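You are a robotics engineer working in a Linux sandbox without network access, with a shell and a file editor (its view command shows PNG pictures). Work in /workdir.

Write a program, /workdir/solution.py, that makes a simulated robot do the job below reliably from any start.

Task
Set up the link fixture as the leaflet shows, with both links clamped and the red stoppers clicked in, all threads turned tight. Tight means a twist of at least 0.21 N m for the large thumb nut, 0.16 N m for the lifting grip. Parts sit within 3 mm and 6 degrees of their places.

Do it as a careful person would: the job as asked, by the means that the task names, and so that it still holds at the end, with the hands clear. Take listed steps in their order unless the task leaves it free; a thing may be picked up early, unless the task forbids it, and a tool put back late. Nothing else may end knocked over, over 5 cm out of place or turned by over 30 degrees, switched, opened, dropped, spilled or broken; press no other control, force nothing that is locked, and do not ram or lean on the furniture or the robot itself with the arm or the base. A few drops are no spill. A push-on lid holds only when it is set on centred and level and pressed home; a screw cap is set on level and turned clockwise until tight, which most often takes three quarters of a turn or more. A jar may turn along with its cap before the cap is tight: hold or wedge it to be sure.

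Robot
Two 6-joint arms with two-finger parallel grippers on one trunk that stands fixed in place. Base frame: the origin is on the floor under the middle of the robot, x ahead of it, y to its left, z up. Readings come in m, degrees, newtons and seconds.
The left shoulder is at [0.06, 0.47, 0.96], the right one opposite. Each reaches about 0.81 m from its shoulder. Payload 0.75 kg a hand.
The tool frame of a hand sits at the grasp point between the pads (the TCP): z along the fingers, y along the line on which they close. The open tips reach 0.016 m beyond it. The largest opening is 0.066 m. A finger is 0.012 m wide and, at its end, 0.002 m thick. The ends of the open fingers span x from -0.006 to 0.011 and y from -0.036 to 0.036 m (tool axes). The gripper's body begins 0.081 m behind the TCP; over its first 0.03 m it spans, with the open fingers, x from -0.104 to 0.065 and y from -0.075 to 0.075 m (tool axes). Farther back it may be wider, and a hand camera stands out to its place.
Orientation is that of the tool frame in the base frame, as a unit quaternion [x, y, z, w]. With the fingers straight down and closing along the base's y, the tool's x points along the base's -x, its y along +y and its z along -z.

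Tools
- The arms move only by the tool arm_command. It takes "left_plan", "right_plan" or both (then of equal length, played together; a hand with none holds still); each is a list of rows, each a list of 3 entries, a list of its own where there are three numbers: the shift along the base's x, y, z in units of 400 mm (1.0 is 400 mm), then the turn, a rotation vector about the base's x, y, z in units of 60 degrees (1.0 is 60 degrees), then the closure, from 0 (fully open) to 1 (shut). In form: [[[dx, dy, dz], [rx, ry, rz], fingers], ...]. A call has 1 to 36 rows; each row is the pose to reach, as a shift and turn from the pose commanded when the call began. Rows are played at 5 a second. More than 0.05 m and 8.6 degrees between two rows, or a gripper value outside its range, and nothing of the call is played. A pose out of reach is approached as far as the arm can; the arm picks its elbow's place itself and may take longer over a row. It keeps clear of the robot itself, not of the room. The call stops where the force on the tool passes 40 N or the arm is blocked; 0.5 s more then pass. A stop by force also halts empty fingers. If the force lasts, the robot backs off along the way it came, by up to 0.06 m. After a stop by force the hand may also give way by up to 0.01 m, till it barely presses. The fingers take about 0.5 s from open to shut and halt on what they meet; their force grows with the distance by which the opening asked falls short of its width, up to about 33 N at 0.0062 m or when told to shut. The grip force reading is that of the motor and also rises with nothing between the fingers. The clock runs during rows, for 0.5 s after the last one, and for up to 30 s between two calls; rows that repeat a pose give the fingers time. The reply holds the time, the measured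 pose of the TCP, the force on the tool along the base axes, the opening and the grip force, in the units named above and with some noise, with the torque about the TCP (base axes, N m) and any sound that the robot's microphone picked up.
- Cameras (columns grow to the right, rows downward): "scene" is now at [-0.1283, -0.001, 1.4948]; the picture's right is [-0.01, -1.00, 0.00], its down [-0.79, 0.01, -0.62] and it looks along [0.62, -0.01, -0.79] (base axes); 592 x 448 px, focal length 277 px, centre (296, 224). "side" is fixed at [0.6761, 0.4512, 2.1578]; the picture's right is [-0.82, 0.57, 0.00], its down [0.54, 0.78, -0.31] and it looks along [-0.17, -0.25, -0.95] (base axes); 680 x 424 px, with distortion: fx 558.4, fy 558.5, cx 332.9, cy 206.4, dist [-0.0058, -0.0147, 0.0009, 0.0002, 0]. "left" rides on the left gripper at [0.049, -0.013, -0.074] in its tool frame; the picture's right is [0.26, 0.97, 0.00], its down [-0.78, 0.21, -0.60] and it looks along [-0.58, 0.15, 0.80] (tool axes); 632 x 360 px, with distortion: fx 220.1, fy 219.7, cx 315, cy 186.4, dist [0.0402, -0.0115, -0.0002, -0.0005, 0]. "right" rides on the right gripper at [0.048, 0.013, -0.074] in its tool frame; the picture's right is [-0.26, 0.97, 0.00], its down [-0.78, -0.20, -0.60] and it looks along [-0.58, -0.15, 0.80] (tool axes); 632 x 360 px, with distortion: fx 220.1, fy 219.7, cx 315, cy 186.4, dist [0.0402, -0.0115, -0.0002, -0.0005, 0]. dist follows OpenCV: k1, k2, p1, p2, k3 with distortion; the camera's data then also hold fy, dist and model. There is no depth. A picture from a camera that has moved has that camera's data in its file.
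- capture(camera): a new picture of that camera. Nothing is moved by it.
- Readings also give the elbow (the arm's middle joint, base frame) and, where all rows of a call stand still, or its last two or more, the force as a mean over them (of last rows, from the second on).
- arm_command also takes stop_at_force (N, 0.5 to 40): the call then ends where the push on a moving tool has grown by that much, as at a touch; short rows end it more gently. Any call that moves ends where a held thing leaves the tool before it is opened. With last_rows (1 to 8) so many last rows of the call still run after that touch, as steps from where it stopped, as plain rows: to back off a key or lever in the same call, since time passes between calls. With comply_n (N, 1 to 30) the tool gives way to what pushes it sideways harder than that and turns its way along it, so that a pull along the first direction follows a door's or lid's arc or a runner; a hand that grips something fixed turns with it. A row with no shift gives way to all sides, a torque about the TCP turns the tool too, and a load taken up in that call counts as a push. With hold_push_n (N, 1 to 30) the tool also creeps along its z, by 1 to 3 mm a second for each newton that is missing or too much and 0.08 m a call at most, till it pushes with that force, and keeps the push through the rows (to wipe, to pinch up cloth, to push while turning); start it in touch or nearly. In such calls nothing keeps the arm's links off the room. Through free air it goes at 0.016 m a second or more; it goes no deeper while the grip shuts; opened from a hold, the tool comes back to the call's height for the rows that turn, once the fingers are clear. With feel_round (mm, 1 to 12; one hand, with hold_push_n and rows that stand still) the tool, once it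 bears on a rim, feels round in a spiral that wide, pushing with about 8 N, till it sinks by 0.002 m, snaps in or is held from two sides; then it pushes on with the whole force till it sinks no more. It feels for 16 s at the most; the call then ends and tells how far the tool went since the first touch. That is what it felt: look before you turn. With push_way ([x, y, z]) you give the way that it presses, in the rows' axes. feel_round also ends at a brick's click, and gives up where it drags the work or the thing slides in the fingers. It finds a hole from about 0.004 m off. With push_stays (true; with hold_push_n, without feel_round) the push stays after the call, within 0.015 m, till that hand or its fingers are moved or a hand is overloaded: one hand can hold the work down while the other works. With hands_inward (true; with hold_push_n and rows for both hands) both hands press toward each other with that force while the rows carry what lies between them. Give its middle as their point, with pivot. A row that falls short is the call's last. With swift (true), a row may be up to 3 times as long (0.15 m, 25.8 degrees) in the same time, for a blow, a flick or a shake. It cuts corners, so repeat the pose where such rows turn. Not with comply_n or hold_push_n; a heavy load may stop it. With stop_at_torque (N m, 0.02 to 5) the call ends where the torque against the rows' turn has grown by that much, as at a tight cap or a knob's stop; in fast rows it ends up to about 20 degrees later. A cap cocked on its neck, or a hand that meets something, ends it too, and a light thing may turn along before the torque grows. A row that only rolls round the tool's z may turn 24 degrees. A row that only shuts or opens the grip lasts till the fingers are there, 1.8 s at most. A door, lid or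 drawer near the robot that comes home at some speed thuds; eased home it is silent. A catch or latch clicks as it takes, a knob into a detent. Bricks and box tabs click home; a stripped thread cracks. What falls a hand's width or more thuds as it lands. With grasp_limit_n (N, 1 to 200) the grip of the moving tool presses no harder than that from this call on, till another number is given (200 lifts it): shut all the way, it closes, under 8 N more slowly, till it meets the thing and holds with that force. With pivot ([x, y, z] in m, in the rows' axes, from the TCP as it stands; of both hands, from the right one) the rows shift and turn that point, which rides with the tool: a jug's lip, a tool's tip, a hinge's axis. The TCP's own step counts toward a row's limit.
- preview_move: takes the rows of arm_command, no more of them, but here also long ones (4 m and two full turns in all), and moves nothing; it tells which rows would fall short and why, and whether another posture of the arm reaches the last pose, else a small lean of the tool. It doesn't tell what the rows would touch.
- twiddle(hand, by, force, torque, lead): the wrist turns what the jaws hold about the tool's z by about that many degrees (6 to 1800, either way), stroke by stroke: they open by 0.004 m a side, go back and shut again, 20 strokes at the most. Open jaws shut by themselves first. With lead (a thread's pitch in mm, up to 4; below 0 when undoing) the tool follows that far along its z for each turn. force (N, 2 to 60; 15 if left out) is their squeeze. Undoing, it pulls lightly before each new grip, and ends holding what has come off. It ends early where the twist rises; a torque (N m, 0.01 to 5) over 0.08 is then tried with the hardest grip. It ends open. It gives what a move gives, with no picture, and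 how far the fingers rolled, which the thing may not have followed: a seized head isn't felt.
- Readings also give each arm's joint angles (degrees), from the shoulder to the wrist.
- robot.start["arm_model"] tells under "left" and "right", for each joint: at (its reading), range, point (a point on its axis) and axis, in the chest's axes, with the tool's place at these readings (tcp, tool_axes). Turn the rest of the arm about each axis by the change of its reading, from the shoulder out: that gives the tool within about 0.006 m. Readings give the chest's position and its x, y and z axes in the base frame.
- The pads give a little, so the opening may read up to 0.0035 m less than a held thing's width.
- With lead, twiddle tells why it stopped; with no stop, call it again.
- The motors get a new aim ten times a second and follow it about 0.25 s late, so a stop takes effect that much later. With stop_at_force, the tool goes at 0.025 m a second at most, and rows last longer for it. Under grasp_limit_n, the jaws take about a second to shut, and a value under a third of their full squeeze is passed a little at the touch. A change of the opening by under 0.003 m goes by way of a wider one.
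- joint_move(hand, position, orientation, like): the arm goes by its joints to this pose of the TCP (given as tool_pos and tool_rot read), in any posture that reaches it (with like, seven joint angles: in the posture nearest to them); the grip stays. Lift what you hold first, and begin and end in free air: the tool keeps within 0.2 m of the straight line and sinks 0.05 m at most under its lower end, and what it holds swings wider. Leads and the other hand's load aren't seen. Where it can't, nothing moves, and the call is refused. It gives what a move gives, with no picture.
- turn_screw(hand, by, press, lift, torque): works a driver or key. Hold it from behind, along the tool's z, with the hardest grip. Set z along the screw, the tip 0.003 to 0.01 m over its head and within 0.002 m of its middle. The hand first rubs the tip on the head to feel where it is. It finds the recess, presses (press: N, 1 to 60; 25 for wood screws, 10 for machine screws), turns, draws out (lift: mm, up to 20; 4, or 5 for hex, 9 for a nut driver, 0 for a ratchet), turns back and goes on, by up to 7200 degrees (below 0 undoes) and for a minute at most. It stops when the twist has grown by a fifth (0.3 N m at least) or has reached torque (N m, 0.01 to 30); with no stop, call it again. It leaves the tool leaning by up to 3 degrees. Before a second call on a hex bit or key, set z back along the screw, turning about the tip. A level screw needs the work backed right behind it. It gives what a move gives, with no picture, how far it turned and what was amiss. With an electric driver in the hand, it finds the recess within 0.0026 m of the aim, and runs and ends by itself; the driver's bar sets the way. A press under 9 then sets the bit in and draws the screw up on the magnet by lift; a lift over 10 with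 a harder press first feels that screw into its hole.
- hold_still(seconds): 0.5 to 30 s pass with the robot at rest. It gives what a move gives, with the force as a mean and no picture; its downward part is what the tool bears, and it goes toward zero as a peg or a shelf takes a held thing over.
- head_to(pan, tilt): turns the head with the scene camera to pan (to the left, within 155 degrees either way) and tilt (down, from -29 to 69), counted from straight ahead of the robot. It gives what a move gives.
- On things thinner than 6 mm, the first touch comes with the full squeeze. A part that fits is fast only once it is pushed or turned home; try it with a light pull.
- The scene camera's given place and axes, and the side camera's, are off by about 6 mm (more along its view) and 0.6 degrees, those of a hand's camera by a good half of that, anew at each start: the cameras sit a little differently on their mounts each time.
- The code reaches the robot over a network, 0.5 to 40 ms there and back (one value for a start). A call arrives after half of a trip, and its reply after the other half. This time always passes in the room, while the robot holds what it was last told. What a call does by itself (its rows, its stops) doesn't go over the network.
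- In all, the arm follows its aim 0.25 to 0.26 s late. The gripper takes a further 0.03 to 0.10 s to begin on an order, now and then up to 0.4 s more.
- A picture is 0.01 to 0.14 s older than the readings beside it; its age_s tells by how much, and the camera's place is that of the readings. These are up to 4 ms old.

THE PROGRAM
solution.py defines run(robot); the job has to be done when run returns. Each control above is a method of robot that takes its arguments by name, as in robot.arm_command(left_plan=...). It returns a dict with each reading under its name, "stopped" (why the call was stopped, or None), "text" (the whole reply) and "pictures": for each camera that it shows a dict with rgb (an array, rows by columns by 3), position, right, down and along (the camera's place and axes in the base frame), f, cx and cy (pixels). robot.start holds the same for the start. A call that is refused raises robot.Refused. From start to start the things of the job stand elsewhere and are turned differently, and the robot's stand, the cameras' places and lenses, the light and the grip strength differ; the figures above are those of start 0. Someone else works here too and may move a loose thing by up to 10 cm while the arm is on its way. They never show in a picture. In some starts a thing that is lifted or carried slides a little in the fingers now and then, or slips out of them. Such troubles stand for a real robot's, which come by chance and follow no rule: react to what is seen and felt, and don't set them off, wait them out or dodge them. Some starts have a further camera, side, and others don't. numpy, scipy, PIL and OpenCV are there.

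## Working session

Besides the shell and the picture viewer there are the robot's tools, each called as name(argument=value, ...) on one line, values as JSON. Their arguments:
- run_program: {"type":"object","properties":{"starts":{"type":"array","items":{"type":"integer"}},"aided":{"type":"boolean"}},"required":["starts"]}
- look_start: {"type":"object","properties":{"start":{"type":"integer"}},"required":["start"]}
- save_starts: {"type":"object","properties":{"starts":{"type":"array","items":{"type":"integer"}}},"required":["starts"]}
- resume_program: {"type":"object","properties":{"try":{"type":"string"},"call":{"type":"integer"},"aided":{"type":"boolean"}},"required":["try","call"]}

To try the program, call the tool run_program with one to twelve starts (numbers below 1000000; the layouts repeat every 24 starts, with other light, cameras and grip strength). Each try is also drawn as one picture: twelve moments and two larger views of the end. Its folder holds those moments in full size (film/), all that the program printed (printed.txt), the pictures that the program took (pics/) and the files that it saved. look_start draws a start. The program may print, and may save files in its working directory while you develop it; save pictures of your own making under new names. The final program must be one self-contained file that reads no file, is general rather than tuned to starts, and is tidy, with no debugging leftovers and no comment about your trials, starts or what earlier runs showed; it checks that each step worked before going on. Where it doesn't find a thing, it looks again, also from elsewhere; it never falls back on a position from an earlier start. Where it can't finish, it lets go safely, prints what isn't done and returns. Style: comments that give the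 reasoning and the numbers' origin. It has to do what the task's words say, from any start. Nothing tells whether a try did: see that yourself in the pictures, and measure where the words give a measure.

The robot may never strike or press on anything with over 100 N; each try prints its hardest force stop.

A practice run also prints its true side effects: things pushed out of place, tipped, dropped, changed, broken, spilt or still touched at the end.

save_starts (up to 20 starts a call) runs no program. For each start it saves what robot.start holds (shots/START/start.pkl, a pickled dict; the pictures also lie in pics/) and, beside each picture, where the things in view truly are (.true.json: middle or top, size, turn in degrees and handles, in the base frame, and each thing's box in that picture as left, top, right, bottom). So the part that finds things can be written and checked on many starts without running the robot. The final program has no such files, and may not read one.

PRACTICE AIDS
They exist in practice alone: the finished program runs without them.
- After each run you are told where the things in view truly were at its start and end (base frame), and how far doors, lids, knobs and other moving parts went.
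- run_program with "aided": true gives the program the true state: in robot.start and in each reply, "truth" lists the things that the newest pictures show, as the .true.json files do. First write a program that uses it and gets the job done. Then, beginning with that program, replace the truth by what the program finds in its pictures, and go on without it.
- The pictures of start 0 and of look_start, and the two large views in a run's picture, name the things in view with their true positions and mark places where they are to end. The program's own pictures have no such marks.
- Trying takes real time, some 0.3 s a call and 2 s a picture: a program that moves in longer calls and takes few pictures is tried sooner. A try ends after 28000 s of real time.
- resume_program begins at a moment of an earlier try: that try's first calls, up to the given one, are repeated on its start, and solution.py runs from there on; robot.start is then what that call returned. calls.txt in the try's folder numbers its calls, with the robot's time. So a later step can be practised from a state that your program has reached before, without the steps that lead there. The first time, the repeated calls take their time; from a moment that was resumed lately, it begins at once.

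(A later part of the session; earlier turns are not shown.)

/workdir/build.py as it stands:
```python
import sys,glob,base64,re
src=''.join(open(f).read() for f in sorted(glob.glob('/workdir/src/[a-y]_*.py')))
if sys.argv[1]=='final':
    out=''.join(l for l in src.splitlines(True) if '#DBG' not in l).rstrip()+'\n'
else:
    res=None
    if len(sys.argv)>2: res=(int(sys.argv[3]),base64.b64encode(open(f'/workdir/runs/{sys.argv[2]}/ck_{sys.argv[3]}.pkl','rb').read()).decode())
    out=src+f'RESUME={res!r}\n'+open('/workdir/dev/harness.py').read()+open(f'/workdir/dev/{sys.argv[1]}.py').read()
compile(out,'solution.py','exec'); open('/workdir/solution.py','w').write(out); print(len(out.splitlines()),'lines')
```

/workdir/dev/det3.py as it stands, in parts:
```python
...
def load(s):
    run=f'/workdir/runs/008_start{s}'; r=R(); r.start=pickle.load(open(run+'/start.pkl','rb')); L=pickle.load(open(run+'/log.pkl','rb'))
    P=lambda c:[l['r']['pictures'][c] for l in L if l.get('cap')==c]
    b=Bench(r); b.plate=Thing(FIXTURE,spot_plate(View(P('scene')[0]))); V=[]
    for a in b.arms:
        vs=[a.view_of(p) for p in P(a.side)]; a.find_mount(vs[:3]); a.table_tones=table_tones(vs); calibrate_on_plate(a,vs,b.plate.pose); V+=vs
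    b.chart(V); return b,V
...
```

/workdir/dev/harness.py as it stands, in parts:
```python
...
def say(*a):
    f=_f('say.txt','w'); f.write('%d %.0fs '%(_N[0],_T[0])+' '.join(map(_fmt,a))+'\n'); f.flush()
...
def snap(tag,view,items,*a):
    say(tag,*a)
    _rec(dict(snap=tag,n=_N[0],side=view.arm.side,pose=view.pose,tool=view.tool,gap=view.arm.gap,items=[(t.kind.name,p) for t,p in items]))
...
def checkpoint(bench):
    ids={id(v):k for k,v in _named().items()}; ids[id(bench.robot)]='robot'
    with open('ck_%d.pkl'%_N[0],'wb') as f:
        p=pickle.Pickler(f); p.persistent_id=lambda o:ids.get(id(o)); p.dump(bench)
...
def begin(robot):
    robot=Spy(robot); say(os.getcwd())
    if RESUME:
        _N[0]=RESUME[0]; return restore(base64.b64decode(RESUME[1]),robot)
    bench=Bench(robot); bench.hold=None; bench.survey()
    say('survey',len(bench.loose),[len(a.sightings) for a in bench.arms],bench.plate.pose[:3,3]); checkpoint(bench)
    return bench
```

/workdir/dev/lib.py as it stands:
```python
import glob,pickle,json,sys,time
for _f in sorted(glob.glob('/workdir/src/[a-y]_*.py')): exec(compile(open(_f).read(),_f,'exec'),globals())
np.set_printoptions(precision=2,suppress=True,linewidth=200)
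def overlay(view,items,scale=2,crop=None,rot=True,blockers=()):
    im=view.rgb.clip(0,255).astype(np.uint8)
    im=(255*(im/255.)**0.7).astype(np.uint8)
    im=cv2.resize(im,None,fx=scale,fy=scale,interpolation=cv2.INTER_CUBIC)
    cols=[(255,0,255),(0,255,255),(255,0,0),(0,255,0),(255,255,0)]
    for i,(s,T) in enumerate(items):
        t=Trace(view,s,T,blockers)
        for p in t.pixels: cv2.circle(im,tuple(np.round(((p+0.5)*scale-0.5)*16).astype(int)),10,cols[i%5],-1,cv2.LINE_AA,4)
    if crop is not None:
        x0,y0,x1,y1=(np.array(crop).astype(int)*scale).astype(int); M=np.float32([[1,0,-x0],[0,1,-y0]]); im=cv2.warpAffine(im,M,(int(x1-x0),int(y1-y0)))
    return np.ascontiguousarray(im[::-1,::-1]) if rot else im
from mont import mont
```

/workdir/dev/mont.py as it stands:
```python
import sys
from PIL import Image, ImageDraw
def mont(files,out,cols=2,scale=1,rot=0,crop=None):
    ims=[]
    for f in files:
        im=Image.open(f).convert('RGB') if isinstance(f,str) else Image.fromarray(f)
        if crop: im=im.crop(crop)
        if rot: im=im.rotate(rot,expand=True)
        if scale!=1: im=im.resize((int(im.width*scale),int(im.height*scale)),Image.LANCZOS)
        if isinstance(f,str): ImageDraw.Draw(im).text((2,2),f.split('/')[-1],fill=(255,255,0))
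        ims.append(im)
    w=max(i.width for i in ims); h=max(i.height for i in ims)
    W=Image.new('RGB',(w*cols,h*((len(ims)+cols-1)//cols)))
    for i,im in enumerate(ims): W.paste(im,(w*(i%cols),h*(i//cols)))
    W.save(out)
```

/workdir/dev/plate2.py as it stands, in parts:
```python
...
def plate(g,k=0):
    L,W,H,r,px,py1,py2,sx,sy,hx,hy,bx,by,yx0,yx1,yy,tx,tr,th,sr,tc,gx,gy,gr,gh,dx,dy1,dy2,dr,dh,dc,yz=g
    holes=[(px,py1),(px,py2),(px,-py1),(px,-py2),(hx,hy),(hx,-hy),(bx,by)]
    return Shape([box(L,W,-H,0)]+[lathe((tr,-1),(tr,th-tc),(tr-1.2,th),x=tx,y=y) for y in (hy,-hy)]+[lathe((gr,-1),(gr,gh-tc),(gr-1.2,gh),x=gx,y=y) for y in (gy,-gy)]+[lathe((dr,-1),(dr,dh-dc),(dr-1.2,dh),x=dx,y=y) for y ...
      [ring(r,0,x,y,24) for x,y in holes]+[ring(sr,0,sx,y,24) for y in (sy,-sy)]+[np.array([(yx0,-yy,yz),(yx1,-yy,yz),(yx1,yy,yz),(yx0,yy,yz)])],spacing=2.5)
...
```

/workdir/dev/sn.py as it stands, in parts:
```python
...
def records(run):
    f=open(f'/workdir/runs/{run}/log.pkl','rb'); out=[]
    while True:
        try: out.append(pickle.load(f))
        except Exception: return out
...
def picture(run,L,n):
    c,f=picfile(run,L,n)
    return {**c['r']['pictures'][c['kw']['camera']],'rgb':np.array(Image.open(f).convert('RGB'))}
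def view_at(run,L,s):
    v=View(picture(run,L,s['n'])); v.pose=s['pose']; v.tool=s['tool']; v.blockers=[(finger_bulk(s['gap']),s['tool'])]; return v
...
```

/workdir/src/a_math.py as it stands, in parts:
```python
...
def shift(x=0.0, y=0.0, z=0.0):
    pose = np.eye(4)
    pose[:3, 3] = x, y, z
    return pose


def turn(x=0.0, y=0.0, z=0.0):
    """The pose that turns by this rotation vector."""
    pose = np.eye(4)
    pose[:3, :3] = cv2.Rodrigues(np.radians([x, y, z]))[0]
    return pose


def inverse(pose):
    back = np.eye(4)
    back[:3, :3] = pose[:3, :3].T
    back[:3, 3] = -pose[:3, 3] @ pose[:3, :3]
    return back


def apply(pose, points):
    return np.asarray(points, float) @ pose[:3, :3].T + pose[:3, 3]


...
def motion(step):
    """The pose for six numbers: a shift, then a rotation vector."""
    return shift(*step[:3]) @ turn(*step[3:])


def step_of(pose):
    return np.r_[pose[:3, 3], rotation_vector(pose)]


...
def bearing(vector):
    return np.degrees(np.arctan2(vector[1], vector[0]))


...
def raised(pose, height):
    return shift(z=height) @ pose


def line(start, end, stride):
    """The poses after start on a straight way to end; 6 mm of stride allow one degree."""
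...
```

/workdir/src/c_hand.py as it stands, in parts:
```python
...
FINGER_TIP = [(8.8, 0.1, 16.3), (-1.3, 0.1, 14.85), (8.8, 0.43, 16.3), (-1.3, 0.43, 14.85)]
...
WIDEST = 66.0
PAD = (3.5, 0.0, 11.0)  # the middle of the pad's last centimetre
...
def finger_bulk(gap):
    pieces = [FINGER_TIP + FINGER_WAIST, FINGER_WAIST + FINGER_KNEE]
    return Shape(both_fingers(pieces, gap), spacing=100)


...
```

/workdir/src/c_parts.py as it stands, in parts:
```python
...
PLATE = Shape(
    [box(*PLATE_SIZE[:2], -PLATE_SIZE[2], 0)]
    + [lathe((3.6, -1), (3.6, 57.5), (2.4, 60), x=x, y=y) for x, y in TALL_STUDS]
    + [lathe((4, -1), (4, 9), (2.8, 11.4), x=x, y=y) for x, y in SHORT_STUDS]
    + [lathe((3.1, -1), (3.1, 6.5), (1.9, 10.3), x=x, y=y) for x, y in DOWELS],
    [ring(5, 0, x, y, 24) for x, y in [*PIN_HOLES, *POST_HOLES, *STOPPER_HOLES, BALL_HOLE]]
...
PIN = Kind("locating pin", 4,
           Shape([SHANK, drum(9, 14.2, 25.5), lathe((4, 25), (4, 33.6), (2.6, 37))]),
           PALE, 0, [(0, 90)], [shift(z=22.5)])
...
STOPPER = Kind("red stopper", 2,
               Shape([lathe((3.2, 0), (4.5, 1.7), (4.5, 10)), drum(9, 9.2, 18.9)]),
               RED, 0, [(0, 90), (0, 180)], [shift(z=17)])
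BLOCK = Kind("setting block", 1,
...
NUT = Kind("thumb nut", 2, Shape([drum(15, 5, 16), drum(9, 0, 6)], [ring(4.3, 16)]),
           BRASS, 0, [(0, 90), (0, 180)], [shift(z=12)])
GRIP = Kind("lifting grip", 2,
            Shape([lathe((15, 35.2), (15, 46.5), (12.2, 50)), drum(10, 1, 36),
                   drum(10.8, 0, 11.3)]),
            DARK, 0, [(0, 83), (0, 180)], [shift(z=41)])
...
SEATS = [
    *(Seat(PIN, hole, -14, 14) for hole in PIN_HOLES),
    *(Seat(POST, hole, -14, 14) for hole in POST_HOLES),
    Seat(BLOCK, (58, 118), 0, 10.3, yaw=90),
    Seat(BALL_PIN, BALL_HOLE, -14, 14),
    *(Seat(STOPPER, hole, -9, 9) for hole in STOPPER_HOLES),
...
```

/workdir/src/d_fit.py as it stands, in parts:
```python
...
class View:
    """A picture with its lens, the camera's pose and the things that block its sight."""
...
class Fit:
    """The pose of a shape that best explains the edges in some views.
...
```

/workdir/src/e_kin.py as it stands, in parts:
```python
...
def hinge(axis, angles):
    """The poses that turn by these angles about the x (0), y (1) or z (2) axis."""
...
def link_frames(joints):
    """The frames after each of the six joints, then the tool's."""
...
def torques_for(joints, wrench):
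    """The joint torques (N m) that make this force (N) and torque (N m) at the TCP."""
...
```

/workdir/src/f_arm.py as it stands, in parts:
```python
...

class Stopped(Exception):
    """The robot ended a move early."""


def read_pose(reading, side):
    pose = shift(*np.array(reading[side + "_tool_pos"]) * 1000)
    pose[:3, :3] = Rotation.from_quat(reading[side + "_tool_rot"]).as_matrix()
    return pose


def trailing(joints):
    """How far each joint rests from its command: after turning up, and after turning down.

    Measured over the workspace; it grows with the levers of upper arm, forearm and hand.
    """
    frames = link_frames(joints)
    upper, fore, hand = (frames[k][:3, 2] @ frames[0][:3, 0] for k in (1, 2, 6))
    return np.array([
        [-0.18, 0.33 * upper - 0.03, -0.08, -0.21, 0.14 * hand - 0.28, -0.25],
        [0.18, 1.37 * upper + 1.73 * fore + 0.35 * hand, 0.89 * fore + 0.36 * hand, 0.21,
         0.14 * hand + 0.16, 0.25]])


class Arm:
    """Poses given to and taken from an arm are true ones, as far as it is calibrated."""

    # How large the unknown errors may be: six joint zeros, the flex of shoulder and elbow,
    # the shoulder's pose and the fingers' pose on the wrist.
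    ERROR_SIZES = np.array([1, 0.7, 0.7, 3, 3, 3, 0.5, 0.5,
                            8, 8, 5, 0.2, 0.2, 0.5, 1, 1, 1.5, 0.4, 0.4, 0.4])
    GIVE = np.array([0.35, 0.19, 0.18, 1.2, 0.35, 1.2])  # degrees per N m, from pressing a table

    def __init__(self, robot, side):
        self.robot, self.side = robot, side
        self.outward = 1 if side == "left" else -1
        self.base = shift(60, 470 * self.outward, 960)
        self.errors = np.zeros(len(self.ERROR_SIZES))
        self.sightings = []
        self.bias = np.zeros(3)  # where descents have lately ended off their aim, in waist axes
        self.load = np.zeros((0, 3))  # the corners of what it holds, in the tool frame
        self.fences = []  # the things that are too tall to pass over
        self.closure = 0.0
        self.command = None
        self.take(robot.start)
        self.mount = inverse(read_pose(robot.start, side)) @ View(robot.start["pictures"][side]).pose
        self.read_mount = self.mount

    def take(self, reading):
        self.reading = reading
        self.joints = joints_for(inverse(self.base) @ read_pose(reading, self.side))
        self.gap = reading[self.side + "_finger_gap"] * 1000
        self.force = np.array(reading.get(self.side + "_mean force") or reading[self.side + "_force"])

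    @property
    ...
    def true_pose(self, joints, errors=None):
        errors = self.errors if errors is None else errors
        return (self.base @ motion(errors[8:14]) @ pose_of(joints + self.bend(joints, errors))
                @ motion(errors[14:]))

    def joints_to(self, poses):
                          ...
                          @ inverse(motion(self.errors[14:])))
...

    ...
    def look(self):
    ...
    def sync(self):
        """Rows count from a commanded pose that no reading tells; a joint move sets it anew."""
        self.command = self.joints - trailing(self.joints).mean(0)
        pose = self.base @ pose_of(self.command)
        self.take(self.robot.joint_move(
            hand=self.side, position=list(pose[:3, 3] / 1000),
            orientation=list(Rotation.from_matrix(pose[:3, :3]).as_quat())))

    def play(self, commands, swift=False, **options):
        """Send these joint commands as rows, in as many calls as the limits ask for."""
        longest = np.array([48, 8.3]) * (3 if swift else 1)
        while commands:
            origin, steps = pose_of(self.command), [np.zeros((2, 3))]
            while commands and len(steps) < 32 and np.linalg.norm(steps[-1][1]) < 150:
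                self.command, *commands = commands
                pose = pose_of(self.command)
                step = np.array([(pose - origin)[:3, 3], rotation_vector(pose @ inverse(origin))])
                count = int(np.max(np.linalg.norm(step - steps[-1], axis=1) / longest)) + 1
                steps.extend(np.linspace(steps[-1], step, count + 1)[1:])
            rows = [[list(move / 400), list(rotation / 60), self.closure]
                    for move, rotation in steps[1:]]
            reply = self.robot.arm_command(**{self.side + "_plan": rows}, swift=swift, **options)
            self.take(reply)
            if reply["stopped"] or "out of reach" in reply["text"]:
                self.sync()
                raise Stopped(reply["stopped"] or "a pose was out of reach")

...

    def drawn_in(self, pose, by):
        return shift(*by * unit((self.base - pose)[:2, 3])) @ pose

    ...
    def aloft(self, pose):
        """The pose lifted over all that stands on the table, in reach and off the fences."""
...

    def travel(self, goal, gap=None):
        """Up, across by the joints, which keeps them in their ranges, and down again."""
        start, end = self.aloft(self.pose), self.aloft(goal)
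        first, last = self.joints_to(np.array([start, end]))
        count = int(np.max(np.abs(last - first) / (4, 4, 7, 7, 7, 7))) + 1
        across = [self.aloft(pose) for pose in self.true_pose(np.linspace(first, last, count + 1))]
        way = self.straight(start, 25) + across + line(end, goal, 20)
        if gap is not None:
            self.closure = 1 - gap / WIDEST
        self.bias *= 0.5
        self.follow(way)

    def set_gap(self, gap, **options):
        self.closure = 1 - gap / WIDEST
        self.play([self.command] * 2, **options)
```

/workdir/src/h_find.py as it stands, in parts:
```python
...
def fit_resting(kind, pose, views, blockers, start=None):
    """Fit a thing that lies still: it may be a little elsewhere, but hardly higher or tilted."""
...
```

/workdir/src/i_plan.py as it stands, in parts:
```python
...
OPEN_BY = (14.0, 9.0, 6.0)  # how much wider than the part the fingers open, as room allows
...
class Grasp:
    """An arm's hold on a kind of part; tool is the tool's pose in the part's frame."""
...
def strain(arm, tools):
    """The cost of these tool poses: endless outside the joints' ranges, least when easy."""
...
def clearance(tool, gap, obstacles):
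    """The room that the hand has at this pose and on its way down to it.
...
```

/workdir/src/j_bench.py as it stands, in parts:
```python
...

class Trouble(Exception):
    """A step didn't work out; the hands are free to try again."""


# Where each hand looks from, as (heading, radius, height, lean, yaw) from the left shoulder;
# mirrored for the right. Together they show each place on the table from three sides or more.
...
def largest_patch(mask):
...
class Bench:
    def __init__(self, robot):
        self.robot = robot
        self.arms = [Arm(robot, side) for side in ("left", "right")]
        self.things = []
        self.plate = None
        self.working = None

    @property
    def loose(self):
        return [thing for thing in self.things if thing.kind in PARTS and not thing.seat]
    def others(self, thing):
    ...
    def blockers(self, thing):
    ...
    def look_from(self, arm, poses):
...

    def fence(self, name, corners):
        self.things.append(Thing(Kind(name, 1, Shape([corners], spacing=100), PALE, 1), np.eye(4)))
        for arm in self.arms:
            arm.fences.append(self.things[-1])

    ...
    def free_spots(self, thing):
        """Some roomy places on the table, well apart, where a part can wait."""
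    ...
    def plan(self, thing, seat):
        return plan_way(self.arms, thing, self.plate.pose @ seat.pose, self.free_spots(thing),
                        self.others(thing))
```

run_program(starts=[0,3,5])

```text
start 0: the program ran to its end; ended at 180 s after 88 calls; force stops 0; side effects: none; picture: runs/010_start0/film.png
truly, at the start (base frame, m): locating pin middle [0.348, 0.277, 0.758], turned -37.0 degrees; locating pin middle [0.63, 0.438, 0.758], turned -116.0 degrees; locating pin middle [0.441, 0.415, 0.758], turned 56.0 degrees; locating pin middle [0.437, 0.166, 0.758], turned 56.0 degrees; heel post middle [0.464, 0.362, 0.766], turned 22.0 degrees; heel post middle [0.388, 0.092, 0.766], turned 90.0 degrees; datum ball pin middle [0.352, 0.038, 0.765], turned -39.0 degrees; setting block middle [0.442, -0.359, 0.752], turned 158.0 degrees; milled link middle [0.532, 0.508, 0.748], turned -14.0 degrees; fixture strap middle [0.361, -0.051, 0.746], turned 23.0 degrees; thick washer middle [0.389, -0.19, 0.758], turned -89.0 degrees; milled link middle [0.73, 0.36, 0.748], turned -77.0 degrees; fixture strap middle [0.597, -0.308, 0.746], turned 161.0 degrees; thick washer middle [0.39, -0.246, 0.758], turned -89.0 degrees; chip stopper middle [0.706, 0.166, 0.749], turned 132.0 degrees; chip stopper middle [0.442, -0.054, 0.749], turned -8.0 degrees
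truly, at the end (base frame, m): locating pin middle [0.348, 0.277, 0.758], turned -37.0 degrees; locating pin middle [0.63, 0.438, 0.758], turned -116.0 degrees; locating pin middle [0.441, 0.415, 0.758], turned 56.0 degrees; locating pin middle [0.437, 0.166, 0.758], turned 56.0 degrees; heel post middle [0.464, 0.362, 0.766], turned 22.0 degrees; heel post middle [0.388, 0.092, 0.766], turned 90.0 degrees; datum ball pin middle [0.352, 0.038, 0.765], turned -39.0 degrees; setting block middle [0.442, -0.359, 0.752], turned 158.0 degrees; milled link middle [0.532, 0.508, 0.748], turned -14.0 degrees; fixture strap middle [0.361, -0.051, 0.746], turned 23.0 degrees; thick washer middle [0.389, -0.19, 0.758], turned -89.0 degrees; milled link middle [0.73, 0.36, 0.748], turned -77.0 degrees; fixture strap middle [0.597, -0.308, 0.746], turned 161.0 degrees; thick washer middle [0.39, -0.246, 0.758], turned -89.0 degrees; chip stopper middle [0.706, 0.166, 0.749], turned 132.0 degrees; chip stopper middle [0.442, -0.054, 0.749], turned -8.0 degrees

start 3: the program ran to its end; ended at 169 s after 88 calls; force stops 0; side effects: none; picture: runs/010_start3/film.png
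truly, at the start (base frame, m): locating pin middle [0.389, 0.199, 0.758], turned -53.0 degrees; locating pin middle [0.441, 0.29, 0.758], turned -28.0 degrees; locating pin middle [0.386, 0.1, 0.758], turned 8.0 degrees; locating pin middle [0.429, 0.216, 0.758], turned -122.0 degrees; heel post middle [0.756, 0.317, 0.766], turned 165.0 degrees; heel post middle [0.676, 0.467, 0.766], turned -102.0 degrees; datum ball pin middle [0.422, 0.144, 0.765], turned 49.0 degrees; setting block middle [0.43, -0.007, 0.752], turned 5.0 degrees; milled link middle [0.414, 0.433, 0.748], turned 129.0 degrees; fixture strap middle [0.613, -0.155, 0.746], turned 106.0 degrees; thick washer middle [0.398, -0.137, 0.758], turned -93.0 degrees; milled link middle [0.504, 0.526, 0.748], turned -157.0 degrees; fixture strap middle [0.476, -0.282, 0.746], turned -69.0 degrees; thick washer middle [0.394, -0.192, 0.758], turned -93.0 degrees; chip stopper middle [0.347, 0.268, 0.749], turned -53.0 degrees; chip stopper middle [0.405, 0.041, 0.749], turned -69.0 degrees
truly, at the end (base frame, m): locating pin middle [0.389, 0.199, 0.758], turned -53.0 degrees; locating pin middle [0.441, 0.29, 0.758], turned -28.0 degrees; locating pin middle [0.386, 0.1, 0.758], turned 8.0 degrees; locating pin middle [0.429, 0.216, 0.758], turned -122.0 degrees; heel post middle [0.756, 0.317, 0.766], turned 165.0 degrees; heel post middle [0.676, 0.467, 0.766], turned -102.0 degrees; datum ball pin middle [0.422, 0.144, 0.765], turned 49.0 degrees; setting block middle [0.43, -0.007, 0.752], turned 5.0 degrees; milled link middle [0.414, 0.433, 0.748], turned 129.0 degrees; fixture strap middle [0.613, -0.155, 0.746], turned 106.0 degrees; thick washer middle [0.398, -0.137, 0.758], turned -93.0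 degrees; milled link middle [0.504, 0.526, 0.748], turned -157.0 degrees; fixture strap middle [0.476, -0.282, 0.746], turned -69.0 degrees; thick washer middle [0.394, -0.192, 0.758], turned -93.0 degrees; chip stopper middle [0.347, 0.268, 0.749], turned -53.0 degrees; chip stopper middle [0.405, 0.041, 0.749], turned -69.0 degrees

start 5: the program ran to its end; ended at 182 s after 89 calls; force stops 0; side effects: none; picture: runs/010_start5/film.png
truly, at the start (base frame, m): locating pin middle [0.464, 0.408, 0.758], turned 62.0 degrees; locating pin middle [0.428, 0.211, 0.758], turned -8.0 degrees; locating pin middle [0.438, 0.078, 0.758], turned 91.0 degrees; locating pin middle [0.639, 0.195, 0.758], turned 114.0 degrees; heel post middle [0.462, 0.341, 0.766], turned 128.0 degrees; heel post middle [0.493, 0.503, 0.766], turned 47.0 degrees; datum ball pin middle [0.429, 0.118, 0.765], turned -179.0 degrees; setting block middle [0.502, -0.339, 0.752], turned -59.0 degrees; milled link middle [0.37, -0.032, 0.748], turned 11.0 degrees; fixture strap middle [0.557, -0.451, 0.746], turned 103.0 degrees; thick washer middle [0.533, -0.205, 0.758], turned -85.0 degrees; milled link middle [0.373, 0.209, 0.748], turned -107.0 degrees; fixture strap middle [0.393, -0.28, 0.746], turned -132.0 degrees; thick washer middle [0.537, -0.261, 0.758], turned -85.0 degrees; chip stopper middle [0.49, 0.204, 0.749], turned 107.0 degrees; chip stopper middle [0.432, 0.16, 0.749], turned -142.0 degrees
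truly, at the end (base frame, m): locating pin middle [0.464, 0.408, 0.758], turned 62.0 degrees; locating pin middle [0.428, 0.211, 0.758], turned -8.0 degrees; locating pin middle [0.438, 0.078, 0.758], turned 91.0 degrees; locating pin middle [0.639, 0.195, 0.758], turned 114.0 degrees; heel post middle [0.462, 0.341, 0.766], turned 128.0 degrees; heel post middle [0.493, 0.503, 0.766], turned 47.0 degrees; datum ball pin middle [0.429, 0.118, 0.765], turned -179.0 degrees; setting block middle [0.502, -0.339, 0.752], turned -59.0 degrees; milled link middle [0.37, -0.032, 0.748], turned 11.0 degrees; fixture strap middle [0.557, -0.451, 0.746], turned 103.0 degrees; thick washer middle [0.533, -0.205, 0.758], turned -85.0 degrees; milled link middle [0.373, 0.209, 0.748], turned -107.0 degrees; fixture strap middle [0.393, -0.28, 0.746], turned -132.0 degrees; thick washer middle [0.537, -0.261, 0.758], turned -85.0 degrees; chip stopper middle [0.49, 0.204, 0.749], turned 107.0 degrees; chip stopper middle [0.432, 0.16, 0.749], turned -142.0 degrees
```

```bash
cd /workdir/dev; cat > dyn13.py <<'EOF'
from lib import *
R=[r for f in sorted(glob.glob(f'../runs/{sys.argv[1]}_*/res.pkl')) for r in pickle.load(open(f,'rb'))]
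E={t:np.array([r[2] for r in R if r[0]==t]) for t in dict.fromkeys(r[0] for r in R)}
for t,e in E.items(): print(t,len(e),e.mean(0),e.std(0))
if '2pre0' in E:
  print('repeat',(E['2pre0']-E['2pre1']).std(0),(E['2end0']-E['2end1']).std(0)); d=E['4still']-E['4end']; print('still',d.mean(0),d.std(0))
EOF
python dyn13.py 010
```

```text
2pre0 21 [ 1.97  0.24  9.5  -0.03 -0.27  0.05] [0.64 1.19 0.81 0.2  0.12 0.19]
2end0 21 [ 0.29  0.   -0.67 -0.03 -0.03 -0.03] [0.61 0.4  1.48 0.11 0.21 0.13]
2pre1 21 [ 2.11  0.    9.54 -0.04 -0.27  0.01] [0.84 0.95 0.76 0.23 0.13 0.2 ]
2end1 21 [ 0.03  0.28 -0.22  0.02 -0.02  0.03] [0.72 0.63 1.16 0.14 0.2  0.21]
3inpre 21 [ 1.82 -0.19  5.74 -0.07 -0.44 -0.01] [1.09 1.12 1.6  0.23 0.32 0.34]
3inend 21 [-0.2   0.35 -0.49  0.04 -0.01  0.08] [0.55 0.59 1.12 0.16 0.21 0.16]
3outpre 21 [-3.09 -0.64  1.12 -0.03  0.58 -0.  ] [0.8  1.09 1.25 0.24 0.27 0.31]
3outend 21 [ 0.41  0.16  0.2   0.02 -0.11  0.03] [0.59 0.69 0.96 0.18 0.18 0.21]
4pre 21 [ 1.21 -0.29  7.87 -0.05 -0.11 -0.03] [0.75 0.83 1.46 0.11 0.21 0.14]
4end 21 [ 0.16  0.4  -0.01  0.   -0.02  0.01] [0.51 0.61 1.61 0.15 0.19 0.19]
4still 21 [ 0.07  0.38 -0.28 -0.01  0.02  0.01] [0.52 0.61 1.6  0.15 0.18 0.19]
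repeat [1.04 1.13 0.81 0.15 0.14 0.28] [0.71 0.64 1.35 0.19 0.23 0.25]
still [-0.09 -0.02 -0.26 -0.01  0.03 -0.01] [0.17 0.06 0.11 0.03 0.06 0.04]
```

```bash
cd /workdir/dev; export OMP_NUM_THREADS=1 OPENBLAS_NUM_THREADS=1; python - <<'EOF'
from dyn6 import *
R=[r for f in sorted(glob.glob(f'../runs/010_*/res.pkl')) for r in pickle.load(open(f,'rb')) if r[0] in ('2pre0','2pre1','4pre')]
q=np.array([r[4] for r in R]); e=q-np.array([r[5] for r in R]); F=link_frames(q); U,Fo,H=[np.sum(F[k][...,:3,2]*F[0][...,:3,0],-1) for k in (1,2,6)]
for k,A in ((1,np.c_[U*0+1,U]),(1,np.c_[U]),(2,np.c_[U*0+1,Fo,H]),(2,np.c_[Fo]),(4,np.c_[U*0+1,H]),(4,np.c_[H])):
    c=np.linalg.lstsq(A,e[:,k],rcond=None)[0]; print(k,c,(e[:,k]-A@c).std().round(2))
run='009_start14'; L=records(run); s=[l for l in L if 'snap' in l][-1]
v0=view_at(run,L,s); v=View(picture(run,L,82)); v.pose=v0.pose; v.blockers=[(finger_bulk(6.3),s['tool'])]; P=s['items'][0][1]
for d in (3,6,9,12):
    f=Fit(PIN.shape,[v],raised(P,-d),P@shift(z=22),(3,.4,3,2,5,1)); print(d,f.step,round(f.match,2),round(f.seen,1))
EOF
```

```text
1 [-0.27  0.87] 0.14
1 [0.46] 0.16
2 [ 0.03  0.1  -0.32] 0.25
2 [0.02] 0.26
4 [0.04 0.54] 0.22
4 [0.63] 0.22
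3 [ 1.78 -0.17 -1.6   0.26 -4.01  0.02] 0.36 15.0
6 [ 1.44 -0.47 -3.21 -1.4  -0.12  0.03] 0.32 16.2
9 [ 2.01 -0.31 -0.84 -1.16  0.14  0.04] 0.31 15.8
12 [ 0.97 -0.18 -2.21 -6.09  5.87  0.11] 0.7 44.0
```

```bash
cd /workdir && python - <<'EOF'
s=open('src/f_arm.py').read()
a=s.index('class Stopped'); b=s.index('def read_pose')
s=s[:a]+'''class Trouble(Exception):
    """A step didn't work out."""


'''+s[b:]
a=s.index('def trailing'); b=s.index('class Arm')
s=s[:a]+'''def sag(joints):
    """How far each joint rests from its command: after the shoulder sank, and after it rose.

    Measured over the workspace; it grows with the levers of upper arm, forearm and hand.
    """
    frames = link_frames(joints)
    upper, fore, hand = (frames[k][:3, 2] @ frames[0][:3, 0] for k in (1, 2, 6))
    return np.array([[0, shoulder, 0.3 * fore, 0, 0.35 * hand, 0]
                     for shoulder in (0.35 * upper, 1.37 * upper + 1.73 * fore + 0.35 * hand)])


'''+s[b:]
s=s.replace("        self.bias = np.zeros(3)  # where descents have lately ended off their aim, in waist axes\n","")
s=s.replace("self.joints - trailing(self.joints).mean(0)","self.joints - sag(self.joints).mean(0)")
a=s.index('            if reply["stopped"] or "out of reach"'); b=s.index('    def drawn_in')
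s=s[:a]+'''            if reply["stopped"]:
                self.command = self.joints
                raise Trouble(reply["stopped"])
            if "out of reach" in reply["text"]:
                self.sync()
                raise Trouble("a pose was out of reach")

    def follow(self, poses, push=0.0, settle=1, **options):
        """Move through these poses to about 2 mm; push (N) bears down by the joints' give."""
        before, commands = self.joints, []
        sunk, risen = sag(before)
        lifted = (before - self.command - sunk)[1] / max((risen - sunk)[1], 0.5)
        for joints in self.joints_to(np.array(poses)):
            # The shoulder's friction takes about 0.3 degrees of travel to change sides.
            lifted = np.clip(lifted - (joints - before)[1] / 0.3, 0, 1)
            commands.append(joints - (1 - lifted, lifted) @ sag(joints)
                            + self.GIVE * torques_for(joints, np.array([0, 0, -push, 0, 0, 0])))
            before = joints
        self.play(commands + commands[-1:] * settle, **options)

    def move(self, goal, stride=8.0):
        self.follow(line(self.pose, goal, stride))

    def nudge(self, goal):
        """Add to the command just what is missing; a short step ends within half a millimetre."""
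        way = self.joints_to(np.array(line(self.pose, goal, 4.0)))
        self.play(list(self.command + way - self.joints))

    def home_in(self, goal, within=0.6):
        """Come down the last few millimetres onto a pose that is free."""
        self.nudge(raised(goal, 3))
        for _ in range(3):
            self.nudge(goal)
            miss = (self.pose - goal)[:3, 3]
            say("home", miss)  #DBG
            if np.linalg.norm(miss[:2]) < within and miss[2] < 1.2:
                return

    def relax(self):
        """Take the push off the command, so that the arm stays put when the fingers open."""
        self.command, before = self.joints - sag(self.joints).mean(0), self.command
        self.command, rested = before, self.command
        self.play([rested])

'''+s[b:]
s=s.replace('''        self.command, before = self.joints - sag(self.joints).mean(0), self.command
        self.command, rested = before, self.command
        self.play([rested])
''','''        self.play([self.joints - (0.75, 0.25) @ sag(self.joints)])
''')
a=s.index('    def travel'); b=s.index('    def set_gap')
s=s[:a]+'''    def travel(self, goal, gap=None, plumb=0.0):
        """Up, across by the joints, which keeps them in their ranges, and down again.

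        plumb: how much of the way down must be plumb.
        """
        over = raised(goal, plumb)
        start, end = self.aloft(self.pose), self.aloft(over)
        first, last = self.joints_to(np.array([start, end]))
        count = int(np.max(np.abs(last - first) / (4, 4, 7, 7, 7, 7))) + 1
        across = [self.aloft(pose) for pose in self.true_pose(np.linspace(first, last, count + 1))]
        way = (line(self.pose, start, 25)[:-1] + across + line(end, over, 20)[:-1]
               + line(over, goal, 10))
        if gap is not None:
            self.closure = 1 - gap / WIDEST
        self.follow(way)

'''+s[b:]
s=s.replace('''        way = (line(self.pose, start, 25)[:-1] + across + line(end, over, 20)[:-1]
               + line(over, goal, 10))
''','''        way = line(self.pose, start, 25) + across[1:] + line(end, over, 20) + line(over, goal, 10)
        way = [pose for pose, after in zip(way, way[1:]) if np.abs(pose - after).max() > 0.01] + [goal]
''')
s=s.replace('''        self.force = np.array(reading.get(self.side + "_mean force") or reading[self.side + "_force"])
''','''        self.force = np.array(reading[self.side + "_force"])  #DBG
        self.heard += str(reading.get("heard") or "")
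''').replace('''        self.command = None
''','''        self.command = None
        self.heard = ""
''')
open('src/f_arm.py','w').write(s)

s=open('src/c_parts.py').read()
s=s.replace("RED, 0, [(0, 90), (0, 180)], [shift(z=17)])","RED, 0, [(0, 90), (0, 180)], [shift(z=14), shift(z=11)])")
open('src/c_parts.py','w').write(s)
EOF
cat > src/k_hold.py <<'EOF'
# ----------------------------------------------------------------------------
# Picking a part up, holding it and putting it down.
# ----------------------------------------------------------------------------

HOVER = 35.0  # the last stretch to and from a grasp is plumb


def lookout(arm, tool):
    """A pose aloft from which the camera sees the place of this grasp."""
    rise = (arm.aloft(tool) - tool)[2, 3]
    return arm.aloft(shift(*-0.8 * rise * tool[:2, 2]) @ tool)


def opening(grasp, tool, obstacles):
    """The widest useful opening that keeps the fingers off their neighbours."""
    gaps = [grasp.width + extra for extra in OPEN_BY]
    return next((gap for gap in gaps if clearance(raised(tool, 2), gap, obstacles) > 4), gaps[-1])


def pick_up(bench, thing, pick):
    grasp, arm = pick.grasp, pick.grasp.arm
    thing.pose = pick.pose
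    views = bench.look_from(arm, [lookout(arm, thing.pose @ grasp.tool)])
    bench.confirm(thing, views)
    tool = thing.pose @ grasp.tool
    arm.travel(raised(tool, 11), opening(grasp, tool, bench.others(thing)), HOVER - 11)
    bench.confirm(thing, [*views, arm.look()])
    arm.home_in(thing.pose @ grasp.tool, 0.9)
    arm.set_gap(0)
    say("closed", arm.gap, grasp.width, step_of(inverse(arm.pose) @ thing.pose @ grasp.tool)[:3])  #DBG
    if not -5 < arm.gap - grasp.width < 2:
        arm.set_gap(grasp.width + OPEN_BY[-1])
        raise Trouble(f"the fingers didn't close on the {thing.kind.name}")
    hold = bench.hold = Hold(bench, thing, grasp)
    arm.move(raised(arm.pose, HOVER))
    return hold


class Hold:
    """A part in a hand; inside is the part's pose in the tool frame."""

    def __init__(self, bench, thing, grasp):
        self.bench, self.thing, self.grasp, self.arm = bench, thing, grasp, grasp.arm
        self.origin, self.slid = thing.pose, False
        # The pads centre and square the part; only offsets along them survive the squeeze.
        pad = shift(*thing.kind.pad)
        offset = step_of(inverse(self.arm.pose @ pad) @ thing.pose @ grasp.tool @ pad)
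        self.inside = pad @ motion(offset * (1, 0, 1, 0, 1, 0)) @ inverse(grasp.tool @ pad)
        view = self.arm.look()
        self.adopt(view, self.fit(view, (1.5, 0.3, 0.3, 0.7, 0.7, 0.7)))

    @property
    def pose(self):
        return self.arm.pose @ self.inside

    def tool_for(self, pose, height=0.0):
        return raised(pose, height) @ inverse(self.inside)

    def height_over(self, pose):
        return (self.pose - pose)[2, 3]

    def fit(self, view, sigma, sunk=0.0):
        """Fit the held part; sigma counts along the pads, across them and upward."""
        frame = shift(*apply(view.tool, self.thing.kind.pad)) @ turn(z=bearing(view.tool[:3, 1]) - 90)
        return Fit(self.thing.shape, [view], raised(view.tool @ self.inside, -sunk), frame, sigma)

    def adopt(self, view, fit):
        snap("held", view, [(self.thing, fit.pose)], fit.match, step_of(inverse(view.tool @ self.inside @ self.grasp.grip) @ fit.pose @ self.grasp.grip), self.arm.gap)  #DBG
        self.thing.pose = fit.pose
        self.inside = inverse(view.tool) @ fit.pose
        self.arm.load = apply(self.inside, self.thing.shape.corners)

    def check(self, view):
        """See that the part is still held, and how."""
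        if self.arm.gap < 2:
            raise Trouble(f"the {self.thing.kind.name} slipped out of the fingers")
        firm = self.fit(view, (0.6, 0.3, 0.3, 0.7, 1, 0.7))
        slid = max((self.fit(view, (2, 0.5, 3, 4, 6, 3), sunk) for sunk in range(0, 19, 3)),
                   key=lambda fit: fit.match)
        has_slid = slid.match > firm.match + 0.15
        if has_slid: say("SLID", firm.match, slid.match)  #DBG
        self.slid |= has_slid
        self.adopt(view, slid if has_slid else firm)

    def lower(self, pose, height):
        """Feel down to this height over a pose, or till the part bears; gives the height reached."""
        reached = self.height_over(pose)
        while reached > height + 1:
            before, step = reached, min(reached - height, 6)
            self.arm.nudge(raised(self.arm.pose, -step))
            reached = self.height_over(pose)
            say("lower", (self.pose - pose)[:3, 3], self.arm.force)  #DBG
            if before - reached < 0.35 * step:
                break
        return reached

    def release(self):
        arm = self.arm
        arm.relax()
        self.thing.pose = self.pose
        arm.load, self.bench.hold = np.zeros((0, 3)), None
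        arm.set_gap(opening(self.grasp, arm.pose, self.bench.others(self.thing)))

    def set_down(self, pose):
        arm = self.arm
        arm.travel(self.tool_for(pose, 24), plumb=HOVER - 24)
        self.check(arm.look())
        arm.nudge(self.tool_for(pose, 9))
        arm.nudge(self.tool_for(pose, 2.5))
        self.lower(pose, -4 if self.slid else -1.2)
        self.release()
        self.thing.pose = pose
        arm.move(raised(arm.pose, HOVER))
        self.bench.confirm(self.thing, [arm.look()])


EOF
cat > src/l_mount.py <<'EOF'
# ----------------------------------------------------------------------------
# Fitting a held part to its seat.
# ----------------------------------------------------------------------------

def sight(hold, place):
    """Look at part and plate together; gives the pose of this place on the plate as seen."""
    view = hold.arm.look()
    hold.check(view)
    return hold.bench.plate_in(view) @ place


def stir(hold, goal, radius):
    """Bear down lightly and circle: the part drops in where it passes its hole or peg."""
    arm = hold.arm
    shares = np.linspace(0, 1, 19)[1:]
    spiral = radius * np.minimum(1, np.minimum(2 * shares, 6 - 6 * shares)) * np.exp(6j * np.pi * shares)
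    way = arm.joints_to(np.array([shift(z.real, z.imag) @ arm.pose for z in spiral]))
    arm.play(list(arm.command + way - arm.joints))
    say("stirred", (hold.pose - goal)[:3, 3], arm.force)  #DBG


def insert(hold, seat, place, rest=0.0):
    """Lower the part into its hole or onto its pegs, till it is no higher than rest."""
    arm = hold.arm
    goal = hold.bench.plate.pose @ place
    arm.travel(hold.tool_for(goal, seat.entry + 20))
    for _ in range(6):
        goal = sight(hold, place)
        arm.nudge(hold.tool_for(goal, seat.entry + 7))
        goal = sight(hold, place)
        arm.home_in(hold.tool_for(goal, seat.entry + 1))
        if hold.lower(goal, rest - 1.5) > rest + 1.5:
            stir(hold, goal, 3.0)
            hold.lower(goal, rest - 1.5)
        if hold.height_over(goal) < rest + 2.5:
            return goal
        sight(hold, place)  #DBG
        arm.move(hold.tool_for(goal, seat.entry + 22))
        arm.move(hold.tool_for(goal, seat.entry + 14))
    raise Trouble(f"the {seat.name} wouldn't go in")


EOF
python - <<'EOF'
s=open('/workdir/src/j_bench.py').read()
s=s.replace('''        self.working = None

''','''        self.working = None
        self.hold = None

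''',1)
s=s.replace('''    def fence(self''','''    def confirm(self, thing, views):
        """Update a resting thing's pose from new views, the last of which must show it there."""
        fit = fit_resting(thing.kind, thing.pose, views, self.blockers(thing))
        last = fit_resting(thing.kind, fit.pose, views[-1:], self.blockers(thing))
        snap("refit", views[-1], [(thing, fit.pose)], fit.match, last.match, fit.step)  #DBG
        if min(fit.match, last.match) < 0.35:
            raise Trouble(f"the {thing.kind.name} isn't where it should be")
        thing.pose = fit.pose

    def plate_in(self, view):
        """The plate's pose as this view shows it: what is left of the arm's errors cancels."""
        fit = Fit(PLATE, [view], self.plate.pose, shift(*view.tool[:3, 3]),
                  (1, 1, 0.7, 0.15, 0.15, 0.2), self.blockers(self.plate))
        snap("plate", view, [(self.plate, fit.pose)] + ([(self.hold.thing, self.hold.thing.pose)] if self.hold else []), fit.match, fit.step[:3])  #DBG
        return fit.pose

    def fence(self''')
s=s.replace("self.plate.pose @ seat.pose, self.free_spots(thing)","raised(self.plate.pose @ seat.pose, 4 * (seat.kind is STOPPER)), self.free_spots(thing)")
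open('/workdir/src/j_bench.py','w').write(s)
EOF
cat > dev/exp11.py <<'EOF'
def bring(bench,seat):
    for _ in range(4):
        plans=[(bench.plan(t,seat),t) for t in bench.loose if t.kind is seat.kind]
        if not plans: raise Trouble('none')
        (cost,chain),thing=min(plans,key=lambda e:e[0][0])
        if not chain: raise Trouble('no plan')
        say('==',seat.name,cost,[(h.grasp.arm.side,h.grasp.lean) for h in chain[::2]],thing.middle); checkpoint(bench)
        bench.last=thing
        hold=pick_up(bench,thing,chain[0])
        if len(chain)==2:
            place=inverse(bench.plate.pose)@chain[1].pose; place[2,3]=seat.pose[2,3]; return hold,place
        hold.set_down(chain[1].pose)
def sweep(grasp,pose,obstacles):
    yaws=bearing((pose-grasp.arm.base)[:2,3])+np.arange(100,-101,-10)
    poses=shift(*pose[:3,3])@hinge(2,yaws); tools=poses@grasp.tool
    ok=[np.isfinite(c) and clearance(t,grasp.width+12,obstacles)>3 for t,c in zip(tools,strain(grasp.arm,tools))]
    return list(poses[largest_patch(np.array([ok]))[0]])
def screw(bench,hold,seat,goal,start):
    arm=hold.arm; thing=hold.thing; sight(hold,inverse(bench.plate.pose)@goal)
    hold.release(); obstacles=bench.others(thing)
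    def height():
        v=arm.look(); g=bench.plate_in(v)@seat.pose; guess=raised(g,(thing.pose-g)[2,3])
        f=Fit(thing.shape,[v],guess,guess,(.3,.3,2,2,2,1),bench.blockers(thing)); snap('thread',v,[(thing,f.pose)],f.match,step_of(inverse(g)@f.pose)); thing.pose=raised(g,(f.pose-g)[2,3])
    height()
    sw=[(sweep(g,goal,obstacles),g) for g in (Grasp(arm,seat.kind,seat.kind.grips[0],l) for l in range(0,50,5))]; say('sweeps',[len(s) for s,g in sw])
    way,grasp=max(sw,key=lambda e:len(e[0])-e[1].lean/8); first=True; stops=0
    for stroke in range(12):
        h=(thing.pose-goal)[2,3]; tools=[raised(p,h)@grasp.tool for p in way]
        if first: arm.move(raised(arm.pose,HOVER)); arm.travel(raised(tools[0],8),grasp.width+14,25); first=False
        else:
            k=np.argmin([np.abs(t-arm.pose)[:3,:3].sum() for t in tools]); arm.follow([raised(t,6) for t in tools[k::-1][::-2][::-1]],swift=True)
        height(); arm.nudge(raised(tools[0],2)); arm.nudge(tools[0]); say('at',(arm.pose-tools[0])[:3,3]); arm.set_gap(0)
        try: arm.follow([p for a,b in zip(tools,tools[1:]) for p in line(a,b,49)][1::1],push=2,stop_at_torque=0.15+0.15*stops)
        except Trouble: stops+=1
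        say('stroke',stroke,arm.gap,bearing(arm.pose[:3,1])-bearing(tools[0][:3,1]),apply(arm.pose,PAD)-apply(tools[0],PAD),arm.force,arm.reading[arm.side+'_torque'])
        arm.relax(); arm.set_gap(grasp.width+14)
        if stops>=5: break
    height(); arm.move(raised(arm.pose,HOVER)); arm.sync(); thing.seat=seat
def run(robot):
    t0=time.time(); bench=begin(robot); start=int(os.getcwd().split('start')[-1])
    for seat in SEATS[18:] if start in (1,2) else SEATS[:17]:
        try:
            hold,place=bring(bench,seat); arm=hold.arm; arm.heard=''
            goal=insert(hold,seat,place,rest={STOPPER:4,GRIP:5,NUT:9}.get(seat.kind,0)) if seat.kind not in (GRIP,NUT) else None
            if goal is None:
                goal=bench.plate.pose@place; arm.travel(hold.tool_for(goal,seat.entry+20)); goal=sight(hold,place); arm.nudge(hold.tool_for(goal,seat.entry+7)); goal=sight(hold,place)
                arm.home_in(hold.tool_for(goal,seat.entry+1)); hold.lower(goal,0); stir(hold,goal,2); screw(bench,hold,seat,goal,start); continue
            hold.release(); hold.thing.pose=bench.plate.pose@place; hold.thing.seat=seat
            arm.move(raised(arm.pose,HOVER))
            for k in range(2):
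                v=arm.look(); g=bench.plate_in(v)@place
                f=max((Fit(seat.kind.shape,[v],raised(g,h),g,(.4,.4,3,2,2,2),bench.blockers(hold.thing)) for h in (0,3,6)),key=lambda f:f.match); snap('seated',v,[(hold.thing,f.pose)],f.match,step_of(inverse(g)@f.pose))
                if seat.kind is not STOPPER or 'snap' in arm.heard: break
                tool=arm.pose; tool=shift(*(apply(g,(0,0,19))-apply(tool,FINGER_TIP[0])))@tool
                arm.set_gap(0); arm.move(raised(tool,10)); arm.nudge(raised(tool,5))
                for i in range(4):
                    arm.nudge(raised(tool,-4)); say('press',(arm.pose-tool)[:3,3],arm.force)
                    if 'snap' in arm.heard: break
                arm.closure=0.; arm.closure=1.; arm.move(raised(arm.pose,25)); arm.set_gap(32)
        except Trouble as e:
            say('TROUBLE',e); arm=bench.working
            if bench.hold and arm.gap>2: break
            if str(e) not in('none','no plan') and not bench.last.seat: bench.things.remove(bench.last)
            bench.hold=None; arm.load=np.zeros((0,3)); arm.move(raised(arm.pose,20)); arm.sync(); arm.set_gap(66); arm.look()
    checkpoint(bench); say('end wall',time.time()-t0)
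EOF
python build.py exp11
```

```text
1602 lines
```

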